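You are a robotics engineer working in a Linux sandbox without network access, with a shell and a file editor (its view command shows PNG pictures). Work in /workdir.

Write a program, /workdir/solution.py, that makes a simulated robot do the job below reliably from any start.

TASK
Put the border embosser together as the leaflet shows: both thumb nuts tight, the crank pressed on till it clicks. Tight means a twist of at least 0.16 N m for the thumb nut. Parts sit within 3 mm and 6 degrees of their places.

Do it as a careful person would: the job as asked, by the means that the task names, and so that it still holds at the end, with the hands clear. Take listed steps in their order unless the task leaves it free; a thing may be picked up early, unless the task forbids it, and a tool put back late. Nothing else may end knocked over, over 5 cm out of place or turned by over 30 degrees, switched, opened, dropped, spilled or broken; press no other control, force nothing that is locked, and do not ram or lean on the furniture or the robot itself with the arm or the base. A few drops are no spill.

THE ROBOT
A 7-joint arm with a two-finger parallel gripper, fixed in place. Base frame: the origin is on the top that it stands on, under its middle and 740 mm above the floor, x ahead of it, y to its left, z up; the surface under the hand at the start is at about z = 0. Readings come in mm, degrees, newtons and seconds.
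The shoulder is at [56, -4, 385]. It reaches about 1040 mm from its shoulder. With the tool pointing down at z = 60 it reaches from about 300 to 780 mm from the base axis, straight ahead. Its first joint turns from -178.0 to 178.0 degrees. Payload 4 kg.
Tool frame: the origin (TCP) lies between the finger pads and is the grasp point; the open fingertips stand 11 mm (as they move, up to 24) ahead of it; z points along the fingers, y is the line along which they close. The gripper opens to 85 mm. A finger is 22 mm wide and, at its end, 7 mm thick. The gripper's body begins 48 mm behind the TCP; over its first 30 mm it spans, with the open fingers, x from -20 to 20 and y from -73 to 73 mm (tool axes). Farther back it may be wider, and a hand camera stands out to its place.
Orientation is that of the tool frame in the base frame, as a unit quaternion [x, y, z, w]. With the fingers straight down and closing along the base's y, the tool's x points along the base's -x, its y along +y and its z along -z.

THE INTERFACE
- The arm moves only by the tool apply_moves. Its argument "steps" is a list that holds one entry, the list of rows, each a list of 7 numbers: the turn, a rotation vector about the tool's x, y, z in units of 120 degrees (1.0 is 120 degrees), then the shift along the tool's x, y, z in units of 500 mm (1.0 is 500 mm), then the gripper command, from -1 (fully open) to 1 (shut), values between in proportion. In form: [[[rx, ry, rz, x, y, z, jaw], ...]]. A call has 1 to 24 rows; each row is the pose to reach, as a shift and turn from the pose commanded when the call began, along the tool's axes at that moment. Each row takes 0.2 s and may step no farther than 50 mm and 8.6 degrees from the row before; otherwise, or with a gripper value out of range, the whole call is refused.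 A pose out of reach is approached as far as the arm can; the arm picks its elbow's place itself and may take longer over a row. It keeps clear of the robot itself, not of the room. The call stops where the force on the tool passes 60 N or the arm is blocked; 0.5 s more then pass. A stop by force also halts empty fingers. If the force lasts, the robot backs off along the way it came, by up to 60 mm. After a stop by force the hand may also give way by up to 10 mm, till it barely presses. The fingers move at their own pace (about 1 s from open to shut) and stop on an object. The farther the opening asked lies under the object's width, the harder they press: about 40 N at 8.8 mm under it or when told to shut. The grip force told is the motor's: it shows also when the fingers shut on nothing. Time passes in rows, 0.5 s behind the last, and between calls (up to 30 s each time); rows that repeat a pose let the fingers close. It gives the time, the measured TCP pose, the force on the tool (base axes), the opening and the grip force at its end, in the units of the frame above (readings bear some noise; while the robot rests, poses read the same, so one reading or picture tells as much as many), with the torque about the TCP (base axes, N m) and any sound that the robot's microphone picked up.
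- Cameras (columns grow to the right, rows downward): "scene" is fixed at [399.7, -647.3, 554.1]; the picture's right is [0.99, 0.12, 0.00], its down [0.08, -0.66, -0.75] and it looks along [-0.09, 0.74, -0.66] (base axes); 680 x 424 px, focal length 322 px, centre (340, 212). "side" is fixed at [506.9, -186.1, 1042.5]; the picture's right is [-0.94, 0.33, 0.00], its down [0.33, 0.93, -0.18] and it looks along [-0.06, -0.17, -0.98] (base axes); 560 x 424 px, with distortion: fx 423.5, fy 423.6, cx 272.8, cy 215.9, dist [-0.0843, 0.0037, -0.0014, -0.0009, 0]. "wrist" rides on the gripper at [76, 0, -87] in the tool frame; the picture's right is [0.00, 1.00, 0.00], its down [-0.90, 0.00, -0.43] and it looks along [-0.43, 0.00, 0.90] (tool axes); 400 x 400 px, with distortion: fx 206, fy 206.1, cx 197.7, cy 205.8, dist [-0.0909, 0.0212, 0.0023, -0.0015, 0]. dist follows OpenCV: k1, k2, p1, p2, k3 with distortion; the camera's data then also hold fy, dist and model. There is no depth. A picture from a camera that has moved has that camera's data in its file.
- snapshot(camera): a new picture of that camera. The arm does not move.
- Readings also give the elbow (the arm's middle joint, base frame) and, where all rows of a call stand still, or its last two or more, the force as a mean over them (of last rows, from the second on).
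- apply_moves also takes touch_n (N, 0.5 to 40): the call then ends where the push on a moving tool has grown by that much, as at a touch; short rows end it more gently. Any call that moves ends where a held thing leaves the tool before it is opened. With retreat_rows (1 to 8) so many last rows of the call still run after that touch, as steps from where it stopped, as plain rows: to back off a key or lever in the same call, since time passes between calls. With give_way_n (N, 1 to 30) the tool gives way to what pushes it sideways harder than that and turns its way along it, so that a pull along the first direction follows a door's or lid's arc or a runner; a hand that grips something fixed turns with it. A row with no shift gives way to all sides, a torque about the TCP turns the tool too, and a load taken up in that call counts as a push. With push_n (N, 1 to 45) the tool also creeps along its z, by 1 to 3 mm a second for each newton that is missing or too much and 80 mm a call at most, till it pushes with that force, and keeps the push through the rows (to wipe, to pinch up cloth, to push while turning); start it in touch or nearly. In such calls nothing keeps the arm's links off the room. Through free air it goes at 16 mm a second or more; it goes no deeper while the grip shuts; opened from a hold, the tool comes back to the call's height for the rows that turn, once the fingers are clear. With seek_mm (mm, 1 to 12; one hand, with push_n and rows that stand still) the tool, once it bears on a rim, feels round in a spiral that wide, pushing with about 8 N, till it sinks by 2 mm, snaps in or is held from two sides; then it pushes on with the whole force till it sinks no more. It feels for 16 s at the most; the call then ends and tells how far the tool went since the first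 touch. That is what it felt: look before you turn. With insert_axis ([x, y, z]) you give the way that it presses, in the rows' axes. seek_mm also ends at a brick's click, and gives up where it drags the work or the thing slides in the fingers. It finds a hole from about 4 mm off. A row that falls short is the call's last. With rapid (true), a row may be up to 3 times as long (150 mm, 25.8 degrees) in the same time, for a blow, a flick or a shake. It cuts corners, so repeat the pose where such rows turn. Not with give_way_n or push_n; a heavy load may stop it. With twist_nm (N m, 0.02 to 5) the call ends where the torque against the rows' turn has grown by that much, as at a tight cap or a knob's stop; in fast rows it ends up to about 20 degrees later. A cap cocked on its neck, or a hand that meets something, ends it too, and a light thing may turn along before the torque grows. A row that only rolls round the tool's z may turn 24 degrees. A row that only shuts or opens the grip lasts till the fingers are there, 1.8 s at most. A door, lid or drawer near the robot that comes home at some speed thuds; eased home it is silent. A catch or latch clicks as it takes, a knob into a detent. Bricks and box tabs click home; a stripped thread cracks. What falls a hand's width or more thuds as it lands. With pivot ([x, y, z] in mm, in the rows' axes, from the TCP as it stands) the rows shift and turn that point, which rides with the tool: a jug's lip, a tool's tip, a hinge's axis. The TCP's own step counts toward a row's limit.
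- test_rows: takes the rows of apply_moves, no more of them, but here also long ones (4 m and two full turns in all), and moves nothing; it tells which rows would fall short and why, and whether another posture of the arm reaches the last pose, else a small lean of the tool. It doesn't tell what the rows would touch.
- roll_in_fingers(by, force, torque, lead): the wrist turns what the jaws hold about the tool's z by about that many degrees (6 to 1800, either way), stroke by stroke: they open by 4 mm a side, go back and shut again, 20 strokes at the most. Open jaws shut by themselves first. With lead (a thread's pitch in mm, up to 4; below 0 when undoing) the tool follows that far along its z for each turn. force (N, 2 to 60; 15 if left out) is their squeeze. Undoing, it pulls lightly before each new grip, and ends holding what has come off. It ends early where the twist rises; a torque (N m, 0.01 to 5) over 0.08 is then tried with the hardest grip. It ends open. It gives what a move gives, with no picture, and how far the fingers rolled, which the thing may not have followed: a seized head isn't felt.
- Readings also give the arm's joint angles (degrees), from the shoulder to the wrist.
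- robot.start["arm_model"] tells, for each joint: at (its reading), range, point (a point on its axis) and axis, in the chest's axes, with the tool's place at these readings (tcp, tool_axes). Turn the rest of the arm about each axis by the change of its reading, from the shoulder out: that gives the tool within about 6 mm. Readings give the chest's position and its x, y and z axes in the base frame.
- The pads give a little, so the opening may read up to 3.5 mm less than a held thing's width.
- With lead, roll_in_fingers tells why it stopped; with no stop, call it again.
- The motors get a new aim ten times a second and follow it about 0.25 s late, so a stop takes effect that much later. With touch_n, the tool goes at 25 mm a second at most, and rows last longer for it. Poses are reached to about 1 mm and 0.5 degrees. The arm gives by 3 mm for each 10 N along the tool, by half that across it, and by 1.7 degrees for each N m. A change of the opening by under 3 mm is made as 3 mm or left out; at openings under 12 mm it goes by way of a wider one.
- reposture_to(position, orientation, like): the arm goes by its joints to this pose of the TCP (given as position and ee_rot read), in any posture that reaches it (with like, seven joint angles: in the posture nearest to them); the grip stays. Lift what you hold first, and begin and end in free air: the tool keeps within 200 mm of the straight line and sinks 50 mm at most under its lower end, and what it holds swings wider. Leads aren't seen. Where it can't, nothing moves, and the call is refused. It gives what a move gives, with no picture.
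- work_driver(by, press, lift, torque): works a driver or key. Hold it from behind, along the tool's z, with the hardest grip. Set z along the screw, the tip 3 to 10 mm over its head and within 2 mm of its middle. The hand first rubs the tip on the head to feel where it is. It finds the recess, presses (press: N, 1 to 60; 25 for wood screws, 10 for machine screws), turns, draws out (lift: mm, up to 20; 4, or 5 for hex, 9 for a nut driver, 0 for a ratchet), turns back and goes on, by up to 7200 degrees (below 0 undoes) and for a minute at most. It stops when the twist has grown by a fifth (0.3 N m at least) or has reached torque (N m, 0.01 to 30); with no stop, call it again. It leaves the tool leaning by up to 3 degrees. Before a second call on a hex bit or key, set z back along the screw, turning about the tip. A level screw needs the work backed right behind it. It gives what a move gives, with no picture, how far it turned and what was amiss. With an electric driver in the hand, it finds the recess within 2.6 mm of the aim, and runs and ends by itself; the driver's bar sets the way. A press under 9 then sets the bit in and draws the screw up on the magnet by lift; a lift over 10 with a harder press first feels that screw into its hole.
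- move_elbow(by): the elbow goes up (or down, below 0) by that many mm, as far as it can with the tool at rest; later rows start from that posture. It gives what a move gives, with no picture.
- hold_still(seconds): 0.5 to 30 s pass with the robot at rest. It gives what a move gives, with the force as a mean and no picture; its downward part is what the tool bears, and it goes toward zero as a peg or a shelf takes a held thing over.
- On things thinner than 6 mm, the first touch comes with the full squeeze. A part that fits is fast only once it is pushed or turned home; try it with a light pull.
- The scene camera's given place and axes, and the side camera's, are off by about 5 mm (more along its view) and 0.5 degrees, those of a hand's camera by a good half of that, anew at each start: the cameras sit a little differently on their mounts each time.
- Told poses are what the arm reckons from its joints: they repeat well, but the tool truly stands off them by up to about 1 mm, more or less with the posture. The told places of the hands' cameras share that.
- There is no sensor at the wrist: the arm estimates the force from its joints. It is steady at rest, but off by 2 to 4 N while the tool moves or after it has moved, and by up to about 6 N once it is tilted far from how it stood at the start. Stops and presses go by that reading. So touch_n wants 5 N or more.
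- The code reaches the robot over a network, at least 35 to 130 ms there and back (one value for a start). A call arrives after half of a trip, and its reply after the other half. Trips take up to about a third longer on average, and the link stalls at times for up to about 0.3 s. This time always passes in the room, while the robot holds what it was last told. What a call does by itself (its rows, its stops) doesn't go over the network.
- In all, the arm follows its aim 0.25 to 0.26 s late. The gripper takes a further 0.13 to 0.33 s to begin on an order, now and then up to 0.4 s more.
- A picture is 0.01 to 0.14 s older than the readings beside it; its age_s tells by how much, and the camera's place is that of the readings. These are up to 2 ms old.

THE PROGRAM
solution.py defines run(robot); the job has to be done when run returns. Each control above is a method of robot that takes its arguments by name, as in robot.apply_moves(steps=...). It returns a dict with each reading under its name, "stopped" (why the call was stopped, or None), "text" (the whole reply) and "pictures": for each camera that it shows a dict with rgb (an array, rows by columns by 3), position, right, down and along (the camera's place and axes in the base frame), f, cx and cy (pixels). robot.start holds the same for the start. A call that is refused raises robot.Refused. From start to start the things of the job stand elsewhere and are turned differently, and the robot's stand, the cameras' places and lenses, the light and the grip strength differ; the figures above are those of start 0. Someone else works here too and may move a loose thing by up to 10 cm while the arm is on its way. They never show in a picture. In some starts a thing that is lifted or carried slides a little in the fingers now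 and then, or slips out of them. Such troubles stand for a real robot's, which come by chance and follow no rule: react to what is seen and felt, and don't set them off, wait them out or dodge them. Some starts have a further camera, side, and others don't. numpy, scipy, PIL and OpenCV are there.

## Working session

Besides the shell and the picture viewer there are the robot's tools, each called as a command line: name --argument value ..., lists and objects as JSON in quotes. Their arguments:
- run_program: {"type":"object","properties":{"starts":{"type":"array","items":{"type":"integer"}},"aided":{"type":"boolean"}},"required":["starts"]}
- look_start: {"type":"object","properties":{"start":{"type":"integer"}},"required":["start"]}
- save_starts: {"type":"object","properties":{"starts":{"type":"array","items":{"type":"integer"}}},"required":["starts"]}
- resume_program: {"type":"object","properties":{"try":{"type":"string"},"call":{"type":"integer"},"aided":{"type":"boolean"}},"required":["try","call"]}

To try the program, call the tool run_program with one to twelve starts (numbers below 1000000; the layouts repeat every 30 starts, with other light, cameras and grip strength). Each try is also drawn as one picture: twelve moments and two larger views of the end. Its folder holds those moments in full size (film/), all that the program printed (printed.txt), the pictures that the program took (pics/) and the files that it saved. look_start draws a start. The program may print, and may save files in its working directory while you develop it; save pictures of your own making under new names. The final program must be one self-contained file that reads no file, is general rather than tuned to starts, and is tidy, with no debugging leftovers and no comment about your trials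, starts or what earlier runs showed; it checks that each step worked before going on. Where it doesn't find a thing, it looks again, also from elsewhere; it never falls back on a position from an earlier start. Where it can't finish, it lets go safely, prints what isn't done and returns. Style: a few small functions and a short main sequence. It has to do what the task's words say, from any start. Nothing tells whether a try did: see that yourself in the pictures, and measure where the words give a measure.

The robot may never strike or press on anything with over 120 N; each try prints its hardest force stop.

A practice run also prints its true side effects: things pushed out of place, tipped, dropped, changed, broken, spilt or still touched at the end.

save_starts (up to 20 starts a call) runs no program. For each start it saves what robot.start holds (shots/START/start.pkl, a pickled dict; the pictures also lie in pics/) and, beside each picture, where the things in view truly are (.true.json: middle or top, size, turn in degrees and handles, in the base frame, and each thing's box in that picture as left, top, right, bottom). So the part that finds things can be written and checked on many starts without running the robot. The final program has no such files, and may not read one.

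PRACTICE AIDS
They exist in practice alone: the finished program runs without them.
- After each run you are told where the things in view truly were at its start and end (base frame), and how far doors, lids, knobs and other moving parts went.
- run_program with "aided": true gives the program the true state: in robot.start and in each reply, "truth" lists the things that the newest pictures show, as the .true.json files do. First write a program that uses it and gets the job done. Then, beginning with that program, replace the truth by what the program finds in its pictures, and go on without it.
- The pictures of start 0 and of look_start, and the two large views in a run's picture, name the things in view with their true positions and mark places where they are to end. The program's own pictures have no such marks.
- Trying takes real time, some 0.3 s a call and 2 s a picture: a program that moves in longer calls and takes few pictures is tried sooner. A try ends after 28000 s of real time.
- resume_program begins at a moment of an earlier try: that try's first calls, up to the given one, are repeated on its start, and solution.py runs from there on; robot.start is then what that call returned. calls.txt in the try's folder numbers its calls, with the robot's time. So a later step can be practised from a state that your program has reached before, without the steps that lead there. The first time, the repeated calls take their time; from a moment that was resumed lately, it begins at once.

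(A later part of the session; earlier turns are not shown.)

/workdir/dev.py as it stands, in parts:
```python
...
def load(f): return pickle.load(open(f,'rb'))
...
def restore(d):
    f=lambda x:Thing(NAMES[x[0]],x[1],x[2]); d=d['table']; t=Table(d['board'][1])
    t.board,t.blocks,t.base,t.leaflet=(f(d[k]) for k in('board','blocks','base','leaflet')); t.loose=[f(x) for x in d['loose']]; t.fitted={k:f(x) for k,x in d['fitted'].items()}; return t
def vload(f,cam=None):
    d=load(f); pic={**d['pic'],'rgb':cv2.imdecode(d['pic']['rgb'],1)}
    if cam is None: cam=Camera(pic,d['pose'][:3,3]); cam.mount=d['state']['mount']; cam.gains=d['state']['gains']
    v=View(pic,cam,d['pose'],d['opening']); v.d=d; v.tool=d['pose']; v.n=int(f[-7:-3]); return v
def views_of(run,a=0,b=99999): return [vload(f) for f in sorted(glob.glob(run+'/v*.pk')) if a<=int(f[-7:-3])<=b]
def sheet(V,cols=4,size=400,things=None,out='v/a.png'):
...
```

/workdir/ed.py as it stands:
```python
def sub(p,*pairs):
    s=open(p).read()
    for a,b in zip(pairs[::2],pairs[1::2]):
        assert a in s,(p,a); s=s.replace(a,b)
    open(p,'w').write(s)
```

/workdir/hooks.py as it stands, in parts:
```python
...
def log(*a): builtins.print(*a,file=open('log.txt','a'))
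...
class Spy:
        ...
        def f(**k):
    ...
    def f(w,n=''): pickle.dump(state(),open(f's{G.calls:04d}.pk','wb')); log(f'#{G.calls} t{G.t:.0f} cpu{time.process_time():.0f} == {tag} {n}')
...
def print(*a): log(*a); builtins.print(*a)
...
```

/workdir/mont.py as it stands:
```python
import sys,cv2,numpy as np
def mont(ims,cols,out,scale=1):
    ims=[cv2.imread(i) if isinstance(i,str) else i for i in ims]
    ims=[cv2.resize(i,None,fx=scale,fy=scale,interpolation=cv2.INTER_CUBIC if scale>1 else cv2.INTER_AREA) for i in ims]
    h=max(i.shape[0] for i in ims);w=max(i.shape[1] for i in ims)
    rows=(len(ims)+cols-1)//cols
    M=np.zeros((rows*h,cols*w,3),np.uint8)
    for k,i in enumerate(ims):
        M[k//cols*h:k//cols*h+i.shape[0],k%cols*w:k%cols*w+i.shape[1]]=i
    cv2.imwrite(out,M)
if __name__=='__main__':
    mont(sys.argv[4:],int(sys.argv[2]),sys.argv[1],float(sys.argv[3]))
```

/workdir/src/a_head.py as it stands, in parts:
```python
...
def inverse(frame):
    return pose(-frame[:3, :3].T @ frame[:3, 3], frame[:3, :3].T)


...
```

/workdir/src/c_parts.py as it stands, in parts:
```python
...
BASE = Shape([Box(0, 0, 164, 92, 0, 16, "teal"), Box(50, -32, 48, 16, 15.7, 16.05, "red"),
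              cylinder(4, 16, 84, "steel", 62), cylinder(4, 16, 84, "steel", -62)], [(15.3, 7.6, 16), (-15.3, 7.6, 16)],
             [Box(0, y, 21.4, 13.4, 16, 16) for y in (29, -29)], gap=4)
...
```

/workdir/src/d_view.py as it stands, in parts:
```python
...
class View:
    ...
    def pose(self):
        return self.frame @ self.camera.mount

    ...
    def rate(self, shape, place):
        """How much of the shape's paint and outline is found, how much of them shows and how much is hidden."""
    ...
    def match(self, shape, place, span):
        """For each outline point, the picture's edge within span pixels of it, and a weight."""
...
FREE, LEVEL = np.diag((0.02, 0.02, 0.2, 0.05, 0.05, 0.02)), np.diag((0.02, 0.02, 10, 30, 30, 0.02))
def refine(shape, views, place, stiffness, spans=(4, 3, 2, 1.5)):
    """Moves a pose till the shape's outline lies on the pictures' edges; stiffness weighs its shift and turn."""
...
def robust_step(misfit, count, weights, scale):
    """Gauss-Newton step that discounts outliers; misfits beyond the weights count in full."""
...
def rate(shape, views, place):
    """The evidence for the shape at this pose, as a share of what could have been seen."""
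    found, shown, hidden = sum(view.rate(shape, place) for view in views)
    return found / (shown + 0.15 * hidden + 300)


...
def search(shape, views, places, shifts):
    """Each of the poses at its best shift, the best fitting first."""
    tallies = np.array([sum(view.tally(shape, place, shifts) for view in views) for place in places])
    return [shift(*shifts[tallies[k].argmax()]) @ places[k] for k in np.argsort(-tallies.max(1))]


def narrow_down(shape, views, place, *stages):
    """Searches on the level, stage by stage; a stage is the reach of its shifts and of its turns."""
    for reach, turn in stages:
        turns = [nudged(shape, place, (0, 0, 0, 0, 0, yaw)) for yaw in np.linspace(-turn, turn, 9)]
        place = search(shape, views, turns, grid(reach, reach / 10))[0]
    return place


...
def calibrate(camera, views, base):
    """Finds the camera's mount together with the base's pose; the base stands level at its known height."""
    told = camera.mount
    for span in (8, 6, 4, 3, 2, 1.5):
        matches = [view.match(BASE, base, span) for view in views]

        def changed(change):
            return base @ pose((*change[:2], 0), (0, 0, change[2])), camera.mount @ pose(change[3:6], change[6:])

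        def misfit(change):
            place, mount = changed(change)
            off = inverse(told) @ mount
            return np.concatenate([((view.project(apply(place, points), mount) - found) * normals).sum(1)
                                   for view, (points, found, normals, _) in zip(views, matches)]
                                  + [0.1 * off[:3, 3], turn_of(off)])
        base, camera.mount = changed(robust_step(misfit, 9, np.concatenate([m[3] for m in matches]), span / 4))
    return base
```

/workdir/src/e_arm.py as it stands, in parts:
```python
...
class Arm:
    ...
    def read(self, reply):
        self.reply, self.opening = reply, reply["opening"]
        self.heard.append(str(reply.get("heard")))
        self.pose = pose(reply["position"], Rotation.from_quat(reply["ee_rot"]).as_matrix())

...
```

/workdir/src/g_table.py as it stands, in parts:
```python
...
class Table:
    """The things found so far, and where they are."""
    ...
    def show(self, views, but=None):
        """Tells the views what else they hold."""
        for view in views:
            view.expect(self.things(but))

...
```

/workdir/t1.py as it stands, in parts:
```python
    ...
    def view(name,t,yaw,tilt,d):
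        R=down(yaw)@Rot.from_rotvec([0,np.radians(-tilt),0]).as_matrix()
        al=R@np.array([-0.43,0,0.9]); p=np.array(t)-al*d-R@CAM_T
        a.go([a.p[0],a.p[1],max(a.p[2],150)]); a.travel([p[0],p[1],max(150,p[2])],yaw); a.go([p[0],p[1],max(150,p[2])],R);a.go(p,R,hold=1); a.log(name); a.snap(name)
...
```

View /workdir/runs/032_start170/film.png

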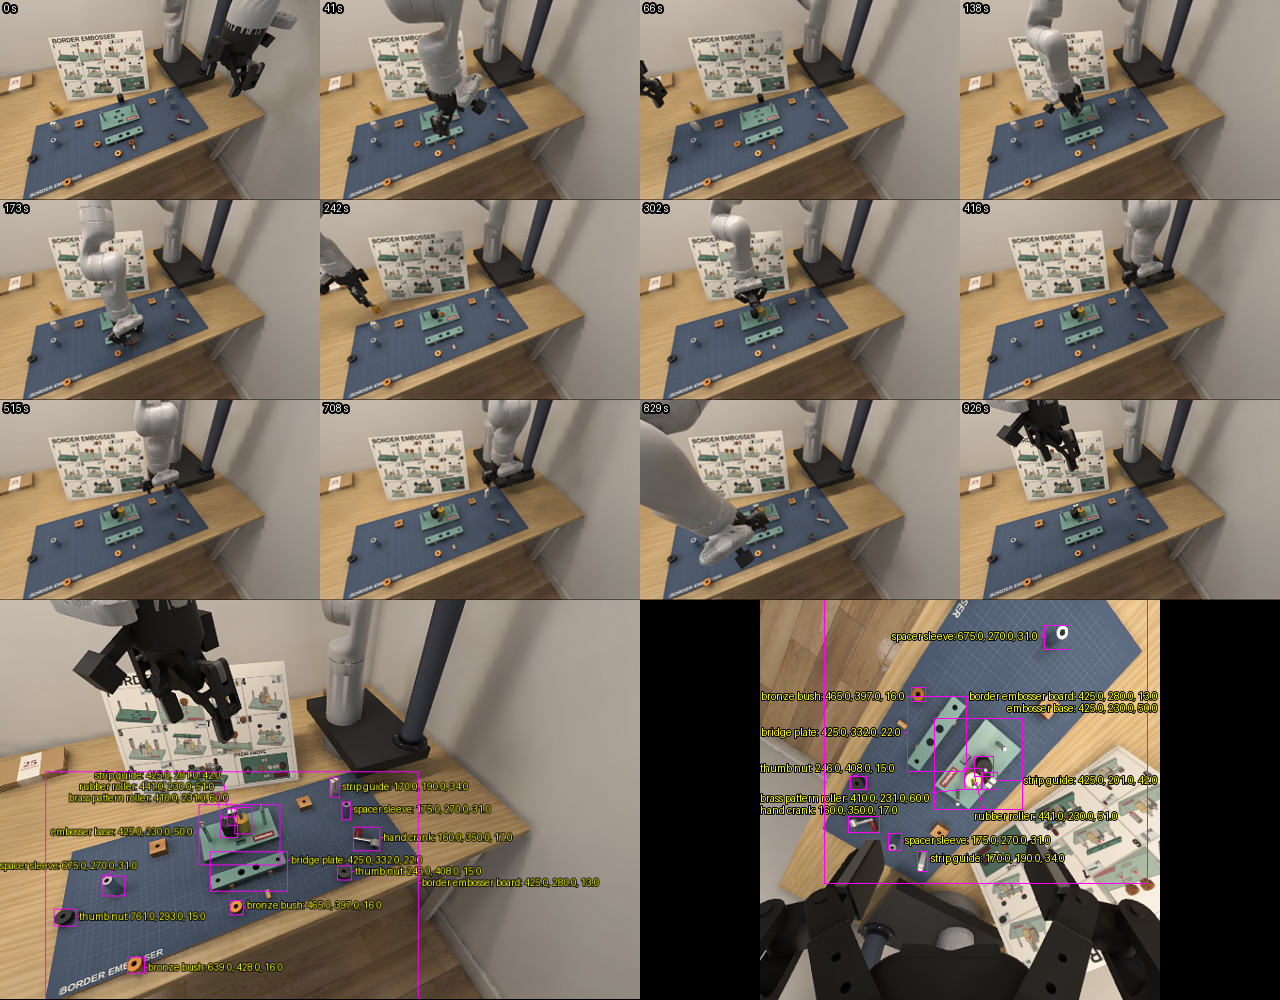

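```bash
cd /workdir && for r in runs/032_start{158,160,163,168,175,170} runs/031_start{128,133,145,148,149}; do echo $r $(grep -A1 "review GUIDE \[ \?25" $r/log.txt | grep "plan" | head -1) $(grep -m1 -o "leaflet \[.*" $r/log.txt); done; sed -n '93,215p' runs/032_start173/log.txt | cut -c1-210
```

```text
runs/032_start158 plan stage [ 120. -160. 0.] t0 cost 1.3 w12 tip [ 3. 0. 25.5] lean 14/14 gaps 7/7 leaflet [ 0.9 179.3 -8.1]
runs/032_start160 plan stage [ 140. -100. -0.] t0 cost 1.3 w12 tip [ 3. 0. 25.5] lean 14/14 gaps 7/7 leaflet [ -6.3 158.8 -8.2]
runs/032_start163 plan stage [ 140. -100. 0.] t0 cost 1.3 w12 tip [ 3. 0. 25.5] lean 14/14 gaps 7/7 leaflet [ 51.8 149.2 -8.2]
runs/032_start168 plan stage [ 120. -160. 0.] t0 cost 1.3 w12 tip [ 3. 0. 25.5] lean 14/14 gaps 7/7 leaflet [ 39.5 140.4 -8.1]
runs/032_start175 plan stage [ 220. -160. 0.] t0 cost 1.3 w12 tip [ 3. 0. 25.5] lean 14/14 gaps 7/7 leaflet [ 31.9 175.6 -8.2]
runs/032_start170 plan seat cost 7.1 w20 tip [ 0. 4. 43.5] lean 14/14 gaps 2.5/7 leaflet [-15.6 169.9 -8.3]
runs/031_start128 plan stage [ 120. -160. -0.] t0 cost 1.3 w12 tip [ 3. 0. 25.5] lean 14/14 gaps 7/7 leaflet [ 0.1 179.9 -8.2]
runs/031_start133 plan stage [ 140. -100. -0.] t0 cost 1.3 w12 tip [ 3. 0. 25.5] lean 14/14 gaps 7/7 leaflet [ 52.3 149.1 -8.1]
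runs/031_start145 plan stage [ 220. -160. -0.] t0 cost 1.3 w12 tip [ 3. 0. 25.5] lean 14/14 gaps 7/7 leaflet [ 31.1 176.3 -8.2]
runs/031_start148 plan seat cost 4.5 w20 tip [-0. -2. 27.5] lean 21/21 gaps 4.5/7 leaflet [-36.5 178.7 -8. ]
runs/031_start149 plan seat cost 5.3 w20 tip [-0. -2. 27.5] lean 21/21 gaps 4.5/7 leaflet [ 0.7 169.4 -8.2]
#427 t558 cpu139 == fill_seat 9
  #435 review CRANK [ 179.9 -182.7    8.5] t90 s0.52 [err [ 4.3  2.7 -0.5] t90] 
  #435 review BUSH [ 219.4 -159.4    8.4] t0 s0.47 [err [4.9 2.2 0.4] t0] 
  plan seat cost 0.9 w22 tip [0.  0.  9.5] lean 0/0 gaps 7/7
  #439 GONE BUSH [ 219.3 -159.4    8.4] t0 s0.47 [err [4.9 2.2 0.4] t0]
  #439 FAILED in pick: the bush is no longer there; pos [425.3 271.7 111. ] op 84.9
  #449 BASE True 2 s0.47 [-1.   2.5] 0.1 [(array([5.3, 0.8]), np.float64(-0.1))]
  #449 sits False [-0.1 -0.5  0.1] s-0.21 raised -0.22  [err [ 4.1 -3.  53.8] t0] base 0.47
#449 t582 cpu144 == stock 
  #489 BASE True 1 s0.38 [ 1.4 -4. ] 0.2 [(array([3.9, 4.7]), np.float64(-0.3))]
  stock: NUT [315.6   6.4   7. ] t0 s0.46; BUSH [ -87.1 -206.6    2.4] t60 s0.38; NUT [-273.7    3.3    7. ] t0 s0.45; CRANK [ 178.7 -182.1    8.5] t90 s0.52; BUSH [ 217.4 -158.9    8.3] t0 s0.40; MISSING [] le
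  #497 review CRANK [ 183.1 -181.2    8.5] t90 s0.49 [err [ 0.5  5.2 -0.5] t90] 
  #497 review BUSH [ 222.7 -157.8    8.4] t0 s0.44 [err [0.8 4.4 0.4] t0] 
  plan seat cost 1.0 w22 tip [0.  0.  9.5] lean 0/0 gaps 7/7
  #501 GONE BUSH [ 222.7 -157.8    8.4] t0 s0.44 [err [0.9 4.4 0.4] t0]
  #501 FAILED in pick: the bush is no longer there; pos [421.7 272.9 111.4] op 84.9
  #511 BASE True 2 s0.48 [-1.5  3.7] -0.2 [(array([5.4, 1.1]), np.float64(-0.1))]
  #511 sits False [ 0.1 -0.5  0.1] s-0.21 raised -0.22  [err [ 4.4 -2.9 53.8] t0] base 0.48
#511 t659 cpu163 == stock 
  #551 BASE True 10 s0.33 [ 1.4 -2.6] -0.4 [(array([4. , 3.7]), np.float64(0.2))]
  stock: NUT [315.6   8.3   7. ] t0 s0.46; BUSH [ -85.1 -208.5    2.4] t60 s0.38; NUT [-273.5   -0.3    7. ] t0 s0.45; CRANK [ 184.9 -180.5    8.5] t90 s0.49; BUSH [ 219.1 -157.8    8.3] t0 s0.43; MISSING [] le
  #559 review CRANK [ 180.5 -181.2    8.5] t90 s0.50 [err [ 4.   2.5 -0.5] t90] 
  #559 review BUSH [ 219.9 -157.8    8.4] t0 s0.47 [err [4.6 2.  0.4] t0] 
  plan seat cost 1.6 w22 tip [0.  0.  9.5] lean 0/0 gaps 7/7
  #566 picked off [0.  0.  0.2] op 22.1 26.1
  #572 held change [0.3 0.7 1.3] -0.1  [err [ 3.1 -0.8 -1.4] t0]
  #573 lower True [-0.5 -0.1 -1.2]
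  #583 sits True [ 0.1 -0.3  0.2] s0.47 raised 0.14  [err [ 4.5 -0.7 -0.2] t0] base 0.47
#583 t747 cpu178 == fill_seat 10
  #591 review BUSH [ -85.7 -208.4    2.4] t60 s0.38 [err [5.4 0.3 0.4] t65] 
  plan stage [ 260. -160.    0.] t0 cost 5.7 w22 tip [-2.   0.  10.5] lean 11/49 gaps 7/7
  #598 picked off [-0.3  0.   0.5] op 22.1 27.5
  #610 held change [0.7 0.8 1.7] -0.1  [err [2.3 2.3 2.8] t4]
  #611 lower True [0.8 0.2 2.9]
  #624 review BUSH [ 267.3 -160.     8.4] t0 s0.45 [err [2.3 4.2 0.4] t0] 
  plan seat cost 1.1 w22 tip [0.  0.  9.5] lean 0/0 gaps 7/7
  #631 picked off [ 0.5  0.  -0.6] op 22.1 27.9
  #637 held change [-0.5  0.8  0. ] 0.1  [err [ 4.6 -2.2  0.2] t0]
  #638 lower True [ 0.1 -0.2  0.4]
  #648 sits True [-0.2 -0.3 -0. ] s0.44 raised 0.28  [err [ 3.7 -2.2 -0.2] t0] base 0.50
#648 t826 cpu185 == fill_seat 11
  #656 review NUT [316.6   3.4   7. ] t0 s0.45 [err [ 3.8  3.  -0. ] t0] 
  plan seat cost 0.1 w28 tip [0.  0.  3.5] lean 0/0 gaps 7/7
  #663 picked off [0.1 0.  0.4] op 28.1 28.9
  #669 held change [-0.7  0.8  0.1] 0.1  [err [ 4.3 -1.3 -0.1] t0]
  #669 BASE True 1 s0.45 [ 0.6 -1.8] -0.2 [(array([4.7, 2.8]), np.float64(0.1))]
  #670 lower True [-0.7 -0.1 -0.7]
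  #680 sits True [-0.6 -0.4 -0.6] s0.42 raised 0.26  [err [ 5.5 -1.1  0.7] t0] base 0.45
#680 t867 cpu189 == tighten 11
  #685 roll_in_fingers {}  {'fingers rolled': 720.0, 'strokes': 5} F [0.3, 0.3, -0.4]
  #686 roll_in_fingers {}  {'fingers rolled': 720.0, 'strokes': 5} F [0.4, 0.1, -0.5]
  #687 roll_in_fingers {}  {'fingers rolled': 720.0, 'strokes': 5} F [-0.8, -0.6, -1.1]
  #688 roll_in_fingers {} the twist at the wrist rose to the torque asked for {'fingers rolled': 120.0, 'strokes': 3} F [-0.3, -0.4, -0.1]
  #689 roll_in_fingers {} the twist at the wrist rose to the torque asked for {'fingers rolled': 1.0, 'strokes': 2} F [1.5, 0.6, 0.2]
  #690 roll_in_fingers {} the twist at the wrist rose to the torque asked for {'fingers rolled': 1.0, 'strokes': 2} F [-0.3, 0.0, -0.4]
  #700 BASE True 2 s0.44 [-0.4  4.7] -0.1 [(array([ 5.3, -1.7]), np.float64(-0.0))]
  #700 sits True [-0.6  0.2 -0.4] s0.40 raised 0.24  [err [ 2.4 -4.8  0.5] t0] base 0.44
#700 t1104 cpu190 == fill_seat 12
  #708 review NUT [-272.5    2.2    7. ] t0 s0.45 [err [ 0.8 -4.2  0. ] t0] 
  plan seat cost 0.1 w28 tip [0.  0.  3.5] lean 0/0 gaps 7/7
  #715 picked off [-0.7  0.  -0.2] op 27.6 33.4
  #721 held change [0.9 0.7 2. ] -0.1  [err [ 2.2 -1.2 -2.7] t1]
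  #721 BASE True 1 s0.48 [ 0.9 -4.7] 0.0 [(array([4.5, 3.1]), np.float64(-0.0))]
  #722 lower True [-0.1  0.1  2.9]
  #732 sits False [-1.1  1.6  0.1] s-0.39 raised -0.40  [err [-82.1  87.8   8.7] t0] base 0.47
  #740 review NUT [ 61.7 -24.4   7. ] t0 s0.00 [err [-73.7  -1.1   0. ] t180] REJECTED
#740 t1151 cpu195 == stock 
  #780 BASE True 10 s0.33 [0.  0.6] -0.5 []
  #788 review NUT [  6.6 -80.9   7. ] t180 s0.39 [err [ 5.3 -0.7  0. ] t180] 
  stock: CRANK [ 180.7 -180.9    8.5] t90 s0.50; NUT [  6.6 -80.9   7. ] t180 s0.39; MISSING [] leaflet [-96.6 174.8  -7.9]
  #796 review NUT [  6.5 -81.3   7. ] t180 s0.40 [err [ 5.6 -0.5  0. ] t180] 
  plan stage [ 102.6 -143.6   17.7] t100 cost 19.4 w28 tip [-6.   0.   4.5] lean 47/33 gaps 7/7
  #803 GONE NUT [  6.5 -81.3   7. ] t180 s0.40 [err [ 5.6 -0.5  0. ] t180]
  #803 FAILED in pick: the thumb nut is no longer there; pos [530.5  73.6 117.9] op 85.1
  #816 sits False [-0.7 -0.1  0. ] s-0.41 raised -0.40  [err [-82.4  87.5   8.7] t0] base 0.48
#816 t1254 cpu233 == stock 
  #864 review NUT [  4.3 -77.9   7. ] t180 s0.36 [err [ 4.8 -2.8 -0. ] t180] 
  stock: CRANK [ 178.3 -182.     8.5] t90 s0.50; NUT [  4.3 -77.9   7. ] t180 s0.36; MISSING [] leaflet [-96.6 174.8  -7.9]
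  #872 review NUT [  4.3 -77.8   7. ] t180 s0.39 [err [ 4.7 -2.9  0. ] t180] 
  plan stage [ 102.6 -143.6   17.7] t100 cost 19.9 w28 tip [-6.   0.   4.5] lean 47/33 gaps 7/7
  #880 GONE NUT [  4.3 -77.8   7. ] t180 s0.39 [err [ 4.7 -2.9  0. ] t180]
  #880 FAILED in pick: the thumb nut is no longer there; pos [528.2  72.3 119.5] op 85.1
  #894 sits False [-0.9  0.5 -0.1] s-0.40 raised -0.39  [err [-82.2  87.7   8.7] t0] base 0.49
#894 t1345 cpu258 == stock 
  #942 review NUT [ 10.2 -81.3   7. ] t180 s0.38 [err [ 3.2  3.6 -0. ] t180] 
  stock: CRANK [ 178.7 -181.6    8.5] t90 s0.50; NUT [ 10.2 -81.3   7. ] t180 s0.38; MISSING [] leaflet [-96.6 174.8  -7.9]
  #950 review NUT [ 10.1 -81.3   7. ] t180 s0.35 [err [3.3 3.6 0. ] t180] 
  plan stage [ 102.6 -143.6   17.7] t100 cost 20.5 w28 tip [-6.   0.   4.5] lean 47/33 gaps 4.5/7
  #959 GONE NUT [ 10.1 -81.3   7. ] t180 s0.35 [err [3.3 3.6 0. ] t180]
  #959 FAILED in pick: the thumb nut is no longer there; pos [529.6  64.6 120.1] op 85.1
  #972 sits False [-1.4  1.8  0. ] s-0.38 raised -0.40  [err [-82.3  87.6   8.7] t0] base 0.49
#972 t1443 cpu288 == stock 
  #1020 review NUT [  5.4 -80.1   7. ] t180 s0.38 [err [ 5.4 -0.6  0. ] t180] 
  stock: CRANK [ 178.3 -182.1    8.5] t90 s0.50; NUT [  5.4 -80.1   7. ] t180 s0.38; MISSING [] leaflet [-96.6 174.8  -7.9]
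  #1028 review NUT [  5.5 -80.2   7. ] t180 s0.37 [err [ 5.4 -0.4  0. ] t180] 
  plan stage [ 106.9 -150.3   17.7] t100 cost 20.8 w28 tip [-6.   0.   4.5] lean 47/33 gaps 7/7
  #1035 GONE NUT [  5.5 -80.2   7. ] t180 s0.37 [err [ 5.4 -0.4  0. ] t180]
  #1035 FAILED in pick: the thumb nut is no longer there; pos [528.4  74.5 117.9] op 85.1
  #1049 sits False [-1.3  1.4  0. ] s-0.39 raised -0.40  [err [-82.3  87.7   8.7] t0] base 0.49
#1049 t1538 cpu319 == stock 
  #1097 review NUT [  4.5 -75.6   7. ] t180 s0.40 [err [ 2.8 -4.3 -0. ] t180] 
  stock: CRANK [ 178.1 -182.1    8.5] t90 s0.50; NUT [  4.5 -75.6   7. ] t180 s0.40; MISSING [] leaflet [-96.6 174.8  -7.9]
  #1105 review NUT [  4.3 -75.5   7. ] t180 s0.40 [err [ 2.9 -4.6 -0. ] t180] 
  plan stage [ 102.6 -143.6   17.7] t100 cost 19.1 w28 tip [-6.   0.   4.5] lean 47/33 gaps 7/7
  #1115 GONE NUT [  4.3 -75.5   7. ] t180 s0.40 [err [ 2.9 -4.6 -0. ] t180]
  #1115 FAILED in pick: the thumb nut is no longer there; pos [526.7  69.3 120.7] op 85.1
  #1128 sits False [-1.6  1.4 -0. ] s-0.39 raised -0.40  [err [-82.3  87.8   8.7] t0] base 0.48
#1128 t1643 cpu354 == stock 
  #1168 BASE True 10 s0.32 [-0.   0.3] -0.5 [(array([4. , 3.8]), np.float64(0.3))]
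  #1176 review NUT [ 11.1 -82.3   7. ] t180 s0.38 [err [ 3.2  3.6 -0. ] t180] 
  stock: CRANK [ 180.7 -180.8    8.5] t90 s0.50; NUT [ 11.1 -82.3   7. ] t180 s0.38; MISSING [] leaflet [-96.6 174.8  -7.9]
  #1184 review NUT [ 11.1 -82.4   7. ] t180 s0.33 [err [ 3.3  3.6 -0. ] t180] 
  plan stage [ 102.6 -143.6   17.7] t100 cost 20.8 w28 tip [-6.   0.   4.5] lean 47/33 gaps 4.5/7
  #1191 GONE NUT [ 11.1 -82.4   7. ] t180 s0.33 [err [ 3.3  3.6 -0. ] t180]
  #1191 FAILED in pick: the thumb nut is no longer there; pos [527.8  77.7 119.2] op 85.1
  #1204 sits False [-0.7 -0.2 -0.1] s-0.41 raised -0.39  [err [-82.4  87.6   8.7] t0] base 0.47
#1204 t1748 cpu392 == stock 
  #1252 review NUT [  5.8 -79.9   7. ] t180 s0.38 [err [ 5.3 -0.4 -0. ] t180] 
  stock: CRANK [ 178.5 -181.8    8.5] t90 s0.50; NUT [  5.8 -79.9   7. ] t180 s0.38; MISSING [] leaflet [-96.6 174.8  -7.9]
  #1260 review NUT [  5.6 -80.    7. ] t180 s0.39 [err [ 5.5 -0.5 -0. ] t180] 
  plan stage [  94.9 -145.4   17.7] t100 cost 20.9 w28 tip [-6.   0.   4.5] lean 47/33 gaps 7/7
  #1267 GONE NUT [  5.6 -80.    7. ] t180 s0.39 [err [ 5.5 -0.5 -0. ] t180]
  #1267 FAILED in pick: the thumb nut is no longer there; pos [529.4  75.2 118.2] op 85.1
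```

View /workdir/runs/032_start173/film.png

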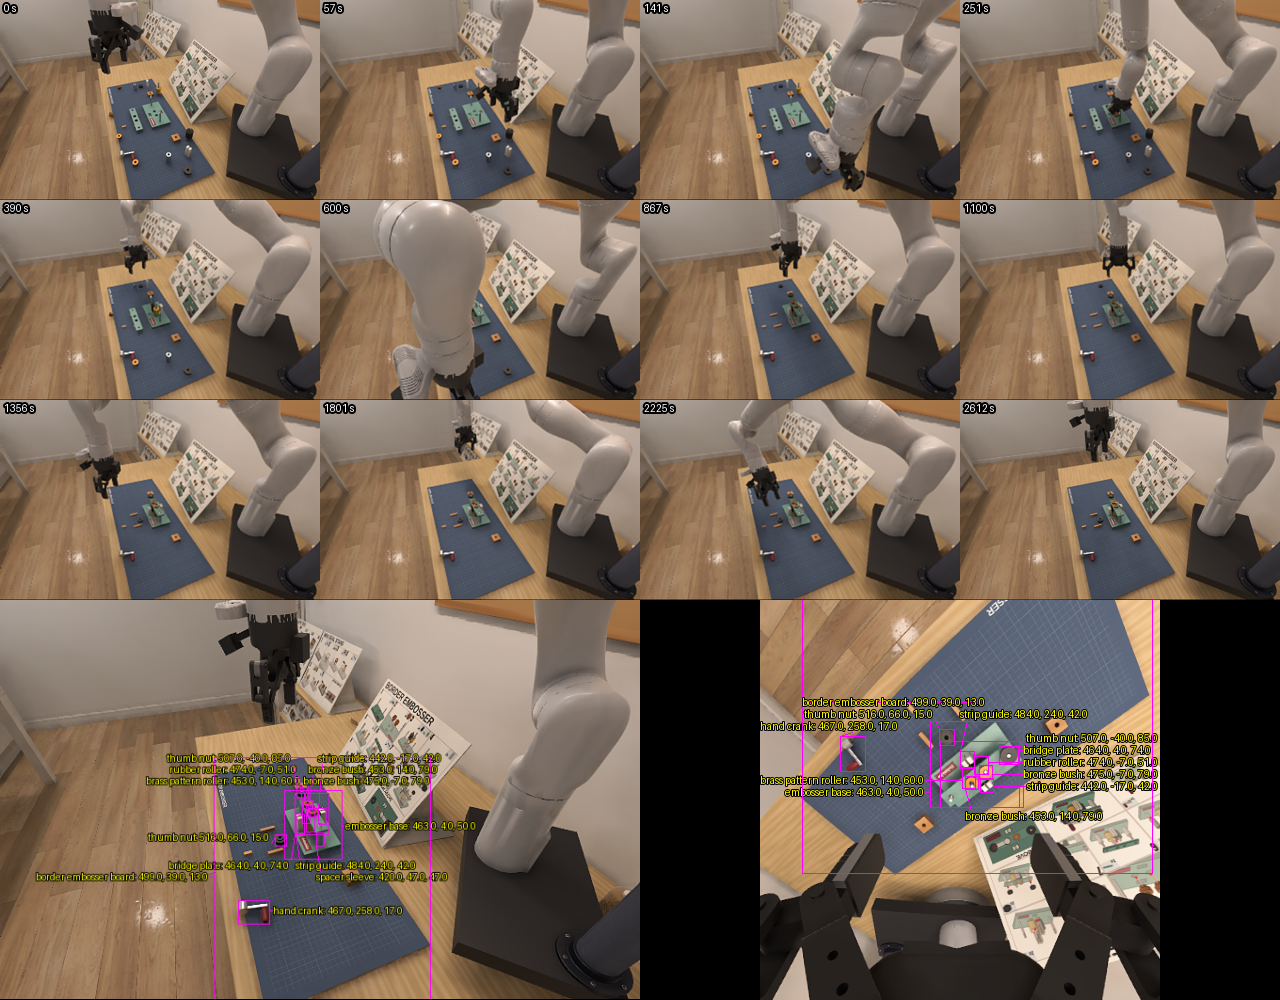

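```bash
cd /workdir && head -24 runs/032_start173/log.txt | cut -c1-260; grep -h "  base \[" runs/03[12]_*/log.txt | cut -c1-150; python3 - <<'E'
exec(open('dev.py').read())
V=views_of('runs/032_start173',0,30)
print([v.n for v in V])
t=restore(load('runs/032_start173/s0126.pk'))
V=V[:8]
sheet(V,4,400,[t.base])
E
```

```text
  #2 reposture_to {}  {} F [0.3, 0.3, -0.1]
  base [467.9   3.3   8. ] 135.0 mount [   1.6  -32.  -108.9] [-0.2 -0.1 -0. ] gains [0.98, 1.08, 1.15]
#22 t32 cpu3 == stock 
  #62 BASE True 3 s0.54 [ 1.3 -1.7] 0.1 [(array([2.8, 4.7]), np.float64(-0.1))]
  #70 review GUIDE [256.2  39.6  26. ] t0 s0.54 [err [4.9 2.2 0. ] t0] 
  #78 review GUIDE [-257.2   43.6   26. ] t0 s0.44 [err [ 4.6 -2.1  0. ] t0] 
  #78 review NUT [-276.2    4.7    7. ] t0 s0.42 [err [ 4.6 -2.   0. ] t0] 
  #86 review SLEEVE [-252.4  -36.9   23.2] t0 s0.41 [err [ 5.  -1.7  0.2] t0] 
  #94 review SLEEVE [251.2 -40.6  23.2] t0 s0.43 [err [4.  2.5 0.2] t0] 
  #102 review NUT [314.4   7.5   7. ] t0 s0.46 [err [3.3 3.1 0. ] t0] 
  #110 review BUSH [-306.8 -124.7    8.4] t0 s0.42 [err [ 4.5 -2.   0.4] t0] 
  #118 review RUBBER [186.1  84.5  32.6] t2 s0.50 [err [ 4.8  0.9 -1.4] t0] 
  #126 review BUSH [ -87.5 -207.     2.4] t60 s0.38 [err [5.3 0.1 0.4] t65] 
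  stock: PLATE [  -1.4 -100.3   14. ] t0 s1.00; BUSH [  80.1 -192.8    8.3] t0 s0.51; CRANK [ 183.6 -179.5    8.5] t90 s0.45; BUSH [ 223.  -156.4    8.3] t0 s0.42; BRASS [-157.5   77.9   43. ] t0 s0.41; GUIDE [256.2  39.6  26. ] t0 s0.54; GUIDE [-257.2   43.6 
#126 t168 cpu95 == fill_seat 0
  #134 review BUSH [  74.7 -193.4    8.4] t0 s0.48 [err [4.9 1.1 0.4] t0] 
  plan seat cost 0.7 w22 tip [0.  0.  9.5] lean 0/0 gaps 7/7
  #141 picked off [ 0.5  0.  -0.5] op 22.1 27.3
  #147 held change [-0.1  0.8  0.1] 0.0  [err [ 4.8 -1.3  0.6] t0]
  #147 BASE True 1 s0.53 [-1.8  2.1] 0.1 [(array([4.6, 2.6]), np.float64(-0.1))]
  #149 lower True [-0.3  0.3  0.4]
  #159 sits True [-0.   0.2 -0. ] s0.52 raised 0.34  [err [ 5.2 -1.  -0.6] t0] base 0.59
#159 t209 cpu99 == fill_seat 1
  #167 review BUSH [-304.  -125.9   11.7] t13 s0.49 [err [ 3.4 -1.8  3.7] t0] 
  base [ 475.4 -229.8    8. ] 0.2 mount [  -2.9  -27.1 -115.6] [ 0.3  0.3 -0. ] gains [1.0, 1.09, 1.19]
  base [375.4 280.3   8. ] -179.9 mount [   0.4  -33.3 -113. ] [-0.   0.  -0.1] gains [0.85, 0.9, 0.91]
  base [425.  229.8   8. ] 179.9 mount [   1.8  -29.1 -106. ] [-0.2 -0.   0.2] gains [1.02, 1.04, 1.12]
  base [425.3 230.1   8. ] 179.9 mount [  -1.2  -30.6 -110.5] [0.2 0.2 0.3] gains [0.99, 0.95, 0.94]
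  base [425.1 279.9   8. ] -179.9 mount [   0.3  -29.8 -115.1] [ 0.1  0.6 -0.1] gains [1.13, 1.08, 1.08]
  base [423.8 229.6   8. ] -179.9 mount [  -2.1  -30.8 -113.1] [0.2 0.2 0.2] gains [1.0, 1.06, 1.11]
  base [424.4 230.    8. ] -179.8 mount [  -1.3  -32.9 -109.3] [-0.2  0.  -0.3] gains [0.78, 0.85, 0.91]
  base [425.1 230.4   8. ] -179.6 mount [  -1.2  -33.2 -115.7] [ 0.4  0.1 -0.5] gains [1.08, 1.11, 1.12]
  base [524.7 119.7   8. ] 0.1 mount [  -0.5  -27.8 -107.3] [ 0.3  0.  -0.4] gains [0.79, 0.8, 0.82]
  base [374.9 280.4   8. ] -179.9 mount [   2.5  -29.1 -111.3] [ 0.3 -0.1  0.1] gains [0.99, 1.0, 1.02]
  base [375.2 279.8   8. ] 180.0 mount [  -2.3  -28.8 -110. ] [-0.1  0.2 -0. ] gains [0.89, 0.87, 0.87]
  base [376.2 280.7   8. ] -179.9 mount [  -0.5  -30.4 -110.7] [ 0.3  0.3 -0.1] gains [0.88, 0.91, 0.9]
  base [374.9 279.9   8. ] -180.0 mount [   2.2  -31.  -111.5] [ 0.   0.1 -0.2] gains [0.73, 0.76, 0.78]
  base [425.  229.9   8. ] 179.9 mount [   0.4  -32.8 -109.9] [-0.1 -0.  -0.1] gains [0.91, 0.92, 0.91]
  base [425.2 230.    8. ] -179.8 mount [   0.3  -30.2 -108.2] [ 0.3  0.2 -0.1] gains [0.87, 0.97, 0.99]
  base [424.8 230.    8. ] -179.9 mount [  -0.9  -28.8 -109.6] [0.3 0.4 0.1] gains [0.84, 0.89, 0.95]
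  base [425.4 280.1   8. ] -179.8 mount [  -0.7  -31.9 -110.9] [0.1 0.2 0.1] gains [0.82, 0.81, 0.78]
  base [425.4 230.4   8. ] -179.8 mount [   1.9  -31.7 -115.2] [ 0.1  0.2 -0.2] gains [0.98, 1.03, 1.08]
  base [425.1 229.8   8. ] -179.8 mount [   2.6  -30.7 -112.5] [ 0.2 -0.  -0.2] gains [1.03, 1.05, 1.08]
  base [463.1   3.6   8. ] 135.0 mount [   0.3  -29.7 -111.8] [ 0.2 -0.3  0.2] gains [0.86, 0.91, 0.96]
  base [467.9   3.3   8. ] 135.0 mount [   1.6  -32.  -108.9] [-0.2 -0.1 -0. ] gains [0.98, 1.08, 1.15]
  base [425.3 229.2   8. ] 179.9 mount [   1.8  -27.9 -114.9] [-0.  -0.  -0.3] gains [0.88, 0.97, 1.05]
  base [ 475.5 -230.1    8. ] -0.2 mount [   0.1  -27.4 -115.1] [0.4 0.4 0.3] gains [0.95, 0.93, 0.94]
[4, 6, 10, 14, 18, 22, 26, 30]
```

View /workdir/v/a.png

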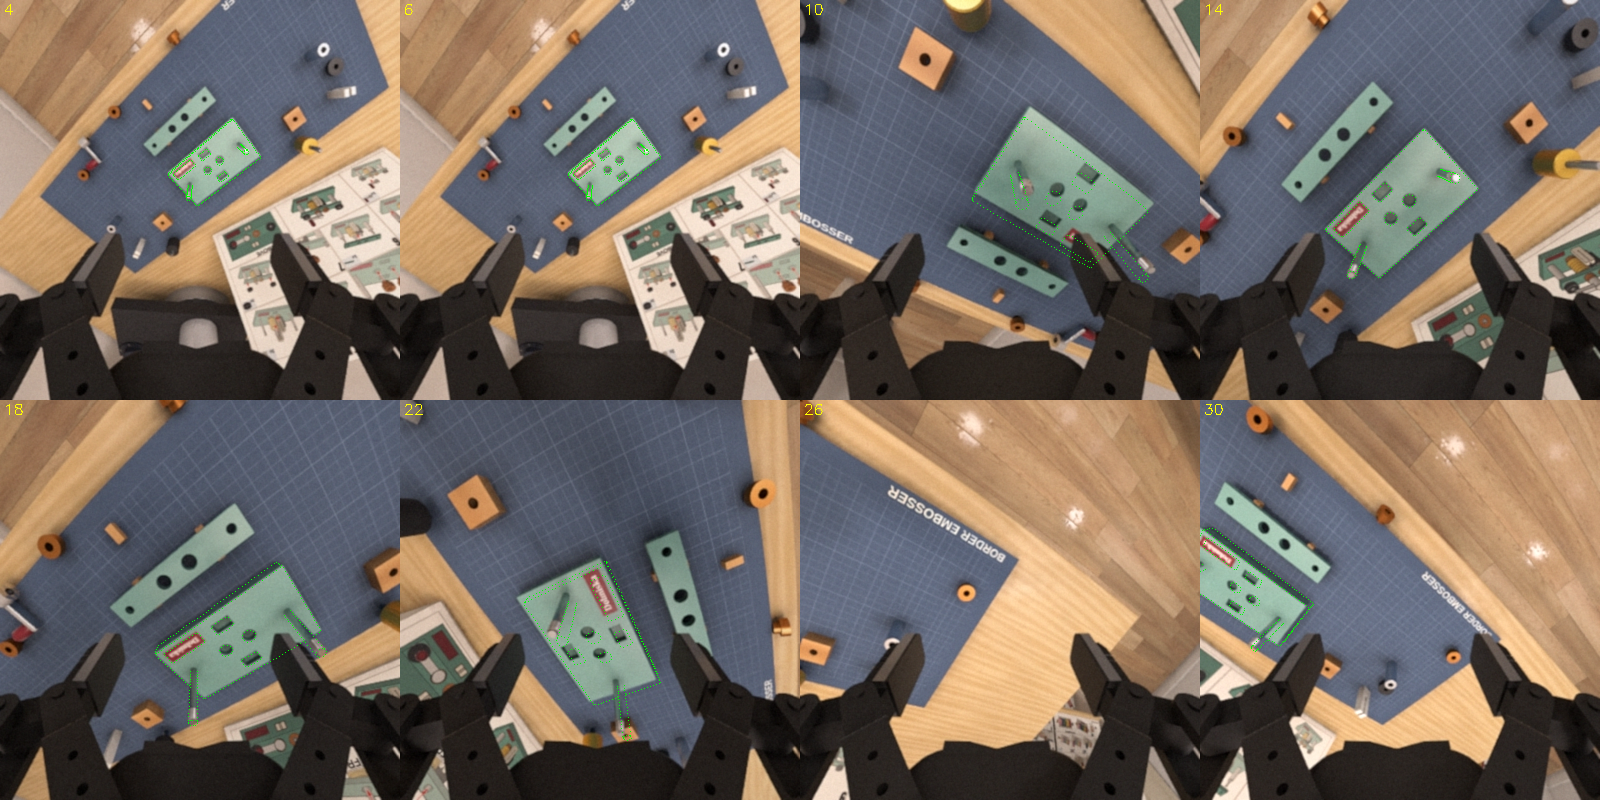

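```bash
cd /workdir && cp src/d_view.py old/d_view_032.py && python3 - <<'E'
from ed import sub
sub('src/d_view.py','''    told = camera.mount
    for span in (8, 6, 4, 3, 2, 1.5):
        matches = [view.match(BASE, base, span) for view in views]
''','''    told = camera.mount
    places = [refine(BASE, [view], narrow_down(BASE, [view], base, (24, 4), (5, 1)), FREE) for view in views]
    for span, scale in ((2, 20), (4, 1), (3, 0.75), (2, 0.5), (1.5, 0.4)):
        matches = [view.match(BASE, place, span) for view, place in zip(views, places)]
''','''        base, camera.mount = changed(robust_step(misfit, 9, np.concatenate([m[3] for m in matches]), span / 4))
    return base
''','''        base, camera.mount = changed(robust_step(misfit, 9, np.concatenate([m[3] for m in matches]), scale))
        places = [base] * len(views)
    return base
''')
E
cat > d41.py <<'E'
exec(open('dev.py').read())
import re
rng=np.random.default_rng(0); extra=float(sys.argv[1])
for run in sorted(glob.glob('runs/02[689]_*')+glob.glob('runs/03[12]_*')):
    if not os.path.exists(run+'/log.txt'): continue
    L=open(run+'/log.txt').read(); m=re.search(r'#(\d+) t\d+ cpu\d+ == stock',L)
    if not m: continue
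    fs=[f for f in sorted(glob.glob(run+'/v*.pk')) if int(f[-7:-3])<=int(m[1])][-4:]
    v0=vload(fs[0]); cam=v0.camera; V=[vload(f,cam) for f in fs]
    try: t=restore(v0.d['state'])
    except Exception as e: print(run,e); continue
    old=load(f'{run}/s{int(m[1]):04d}.pk'); tr=[x for v in V for x in v.d['truth'] if x['name']=='embosser base']
    tr=tr[0]['centre'][:2] if tr else np.zeros(2)
    base=t.base.pose
    if extra:
        cam.mount=cam.mount@pose(rng.normal(0,extra,3),rng.normal(0,extra/10,3))
        t.show([V[1]],t.base); base=refine(BASE,[V[1]],narrow_down(BASE,[V[1]],base,(30,4),(5,1)),LEVEL)
    t.show(V,t.base); t0=time.time()
    b=calibrate(cam,V,base); t2=Table(b); t2.show(V,t2.base)
    r=[rate(BASE,[v],b) for v in V]
    print(run[5:],'old',old['table']['base'][1][:2,3]-tr,'new',b[:2,3]-tr,'dmount',(inverse(old['mount'])@cam.mount)[:3,3],np.array(r),'%.1fs'%(time.time()-t0))
E
export OMP_NUM_THREADS=1; python3 d41.py 0 > /tmp/c0.txt & python3 d41.py 3 > /tmp/c3.txt; wait; cat /tmp/c0.txt | cut -c1-140
```

```text
026_start62 old [-0.26 -0.03] new [-0.25 -0.03] dmount [-0.01  0.03 -0.01] [0.62 0.65 0.56 0.58] 0.3s
026_start68 old [0.21 0.04] new [0.21 0.04] dmount [ 0.01  0.01 -0.01] [0.65 0.67 0.6  0.59] 0.4s
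026_start70 old [1.17 0.25] new [1.17 0.25] dmount [ 0.    0.01 -0.01] [0.63 0.65 0.59 0.57] 0.3s
026_start71 old [ 0.09 -0.06] new [ 0.09 -0.07] dmount [-0.01 -0.   -0.01] [0.61 0.64 0.57 0.56] 0.4s
026_start72 old [ 0.52 -0.01] new [ 0.52 -0.01] dmount [ 0.01  0.02 -0.01] [0.61 0.65 0.57 0.57] 0.4s
026_start73 old [-0.08  0.38] new [-0.08  0.38] dmount [ 0.01  0.02 -0.01] [0.63 0.65 0.6  0.59] 0.4s
026_start74 old [0.15 0.45] new [0.15 0.45] dmount [ 0.  0. -0.] [0.6  0.66 0.61 0.66] 0.4s
026_start76 old [ 0.08 -0.09] new [ 0.08 -0.09] dmount [-0.    0.01 -0.  ] [0.62 0.67 0.59 0.62] 0.4s
026_start77 old [-0.29 -0.22] new [-0.29 -0.22] dmount [-0.01 -0.01 -0.01] [0.61 0.65 0.56 0.57] 0.4s
026_start79 old [-0.11  0.13] new [-0.11  0.12] dmount [-0.02 -0.    0.  ] [0.63 0.61 0.59 0.57] 0.4s
026_start80 old [0.26 0.18] new [0.26 0.18] dmount [ 0.02 -0.02 -0.01] [0.62 0.65 0.57 0.56] 0.4s
026_start83 old [ 0.01 -0.51] new [ 0.01 -0.52] dmount [-0.04  0.03 -0.02] [0.62 0.65 0.58 0.59] 0.4s
028_start100 old [ 0.06 -0.23] new [ 0.05 -0.23] dmount [-0.    0.01 -0.01] [0.64 0.66 0.59 0.58] 0.3s
028_start101 old [ 0.24 -0.23] new [ 0.24 -0.23] dmount [-0.01  0.06 -0.01] [0.58 0.64 0.56 0.56] 0.4s
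028_start102 old [-0.28  0.17] new [-0.27  0.16] dmount [-0.03  0.02 -0.01] [0.62 0.65 0.59 0.57] 0.3s
028_start103 old [ 0.39 -0.06] new [ 0.39 -0.06] dmount [-0.01  0.02 -0.  ] [0.64 0.65 0.57 0.58] 0.3s
028_start104 old [ 0.05 -0.5 ] new [ 0.05 -0.5 ] dmount [ 0.01  0.03 -0.01] [0.6  0.65 0.59 0.65] 0.3s
028_start105 old [0.12 0.42] new [0.13 0.42] dmount [-0.07  0.05  0.01] [0.6  0.58 0.56 0.5 ] 0.3s
028_start107 old [0.46 0.21] new [0.46 0.21] dmount [-0.    0.02 -0.01] [0.64 0.67 0.59 0.6 ] 0.3s
028_start109 old [0.07 0.16] new [0.07 0.16] dmount [-0.01  0.01 -0.  ] [0.63 0.65 0.58 0.6 ] 0.4s
028_start111 old [ 0.01 -0.19] new [ 0.  -0.2] dmount [-0.    0.01 -0.01] [0.63 0.62 0.58 0.55] 0.3s
028_start117 old [-0.31 -0.55] new [-0.31 -0.55] dmount [ 0.   -0.   -0.01] [0.61 0.65 0.62 0.65] 0.3s
028_start92 old [ 0.18 -0.02] new [ 0.17 -0.02] dmount [ 0.01 -0.01 -0.01] [0.64 0.66 0.59 0.58] 0.3s
028_start98 old [-0.03  0.46] new [-0.03  0.46] dmount [-0.03  0.   -0.01] [0.64 0.66 0.58 0.57] 0.3s
029_start120 old [-0.28 -0.21] new [-0.28 -0.21] dmount [-0.01  0.01 -0.01] [0.58 0.65 0.58 0.66] 0.3s
029_start121 old [0.32 0.16] new [0.32 0.16] dmount [-0.01 -0.01 -0.01] [0.57 0.66 0.59 0.66] 0.3s
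029_start123 old [ 0.02 -0.4 ] new [ 0.02 -0.4 ] dmount [ 0.01  0.07 -0.02] [0.62 0.65 0.6  0.59] 0.3s
029_start124 old [0.74 0.05] new [0.74 0.05] dmount [-0.01  0.01 -0.01] [0.64 0.64 0.61 0.59] 0.3s
029_start125 old [0.18 0.21] new [0.18 0.21] dmount [-0.    0.02 -0.01] [0.62 0.66 0.58 0.6 ] 0.3s
029_start126 old [-0.44 -0.62] new [-0.44 -0.63] dmount [-0.03  0.02 -0.02] [0.62 0.64 0.58 0.58] 0.3s
029_start127 old [0.54 0.22] new [0.54 0.22] dmount [-0.    0.02 -0.01] [0.64 0.64 0.59 0.59] 0.3s
029_start136 old [ 0.33 -0.22] new [ 0.33 -0.22] dmount [-0.06  0.01 -0.01] [0.6  0.64 0.56 0.56] 0.4s
029_start138 old [0.05 0.17] new [0.05 0.17] dmount [ 0.01  0.01 -0.  ] [0.61 0.64 0.55 0.55] 0.4s
029_start140 old [0.57 0.41] new [0.57 0.4 ] dmount [ 0.01  0.   -0.  ] [0.64 0.64 0.58 0.57] 0.3s
029_start142 old [ 0.4  -0.21] new [ 0.4  -0.21] dmount [-0.04  0.03 -0.01] [0.63 0.68 0.59 0.6 ] 0.4s
029_start143 old [ 0.25 -0.48] new [ 0.25 -0.49] dmount [-0.01  0.02 -0.01] [0.62 0.66 0.59 0.61] 0.4s
031_start121 old [0.38 0.2 ] new [0.38 0.2 ] dmount [ 0.   -0.02  0.  ] [0.57 0.66 0.58 0.66] 0.4s
031_start127 old [0.44 0.33] new [0.44 0.32] dmount [ 0.    0.03 -0.02] [0.64 0.65 0.59 0.59] 0.4s
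031_start128 old [ 0.01 -0.15] new [ 0.02 -0.15] dmount [-0.01  0.08 -0.01] [0.61 0.63 0.56 0.58] 0.4s
031_start133 old [0.3  0.07] new [0.3  0.07] dmount [ 0.01  0.05 -0.01] [0.63 0.66 0.58 0.57] 0.4s
031_start137 old [ 0.13 -0.15] new [ 0.13 -0.15] dmount [-0.02  0.02 -0.01] [0.64 0.66 0.58 0.59] 0.3s
031_start144 old [-1.24 -0.35] new [-1.24 -0.35] dmount [-0.03  0.02 -0.01] [0.62 0.65 0.58 0.57] 0.4s
031_start145 old [-0.55 -0.02] new [-0.55 -0.02] dmount [-0.  0.  0.] [0.63 0.65 0.59 0.57] 0.4s
031_start146 old [0.06 0.36] new [0.06 0.36] dmount [ 0.   -0.01 -0.01] [0.62 0.64 0.58 0.56] 0.4s
031_start147 old [-0.27 -0.28] new [-0.27 -0.28] dmount [-0.01  0.03 -0.01] [0.61 0.64 0.62 0.65] 0.4s
031_start148 old [-0.06  0.41] new [-0.06  0.4 ] dmount [ 0.02  0.04 -0.03] [0.59 0.65 0.55 0.57] 0.4s
031_start149 old [ 0.2  -0.18] new [ 0.2  -0.18] dmount [ 0.    0.04 -0.01] [0.62 0.66 0.6  0.58] 0.4s
031_start154 old [1.16 0.7 ] new [1.16 0.69] dmount [ 0.    0.   -0.02] [0.62 0.65 0.58 0.58] 0.4s
032_start157 old [-0.12 -0.09] new [-0.12 -0.09] dmount [-0.01  0.02 -0.01] [0.65 0.67 0.59 0.6 ] 0.3s
032_start158 old [-0.03 -0.05] new [-0.03 -0.05] dmount [ 0.    0.02 -0.01] [0.63 0.66 0.57 0.58] 0.4s
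032_start160 old [0.21 0.05] new [0.2  0.05] dmount [-0.    0.01 -0.  ] [0.64 0.66 0.59 0.59] 0.4s
032_start163 old [-0.24 -0.03] new [-0.24 -0.03] dmount [-0.01  0.02 -0.01] [0.64 0.64 0.59 0.57] 0.4s
032_start167 old [0.43 0.07] new [0.43 0.07] dmount [-0.03  0.   -0.02] [0.65 0.66 0.59 0.58] 0.4s
032_start168 old [0.36 0.35] new [0.36 0.35] dmount [-0.03  0.04 -0.  ] [0.64 0.64 0.58 0.56] 0.4s
032_start170 old [ 0.06 -0.17] new [ 0.06 -0.17] dmount [ 0.    0.03 -0.  ] [0.64 0.64 0.59 0.57] 0.4s
032_start172 old [ 0.12 -0.37] new [ 0.11 -0.37] dmount [ 0.01 -0.01 -0.01] [0.62 0.65 0.59 0.61] 0.4s
032_start173 old [ 4.93 -0.74] new [ 0.46 -0.21] dmount [-0.86  4.83  1.66] [0.6  0.65 0.57 0.58] 0.4s
032_start175 old [ 0.35 -0.83] new [ 0.35 -0.83] dmount [ 0.    0.03 -0.02] [0.64 0.66 0.58 0.58] 0.4s
032_start180 old [ 0.54 -0.09] new [ 0.54 -0.09] dmount [0.02 0.01 0.01] [0.58 0.65 0.6  0.63] 0.4s
```

```bash
cd /workdir && export OMP_NUM_THREADS=1; python3 d41.py 5 > /tmp/c5.txt; python3 - <<'E'
import re,numpy as np
for f in ('/tmp/c3.txt','/tmp/c5.txt'):
    bad=0;n=0
    for l in open(f):
        v=[np.array(x.split(),float) for x in re.findall(r'\[(.*?)\]',l)]
        n+=1
        if v[3].min()<0.48 or abs(v[1]).max()>1.4: print(l.strip()); bad+=1
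    print(f,bad,n)
E
```

```text
/tmp/c3.txt 0 59
/tmp/c5.txt 0 59
```

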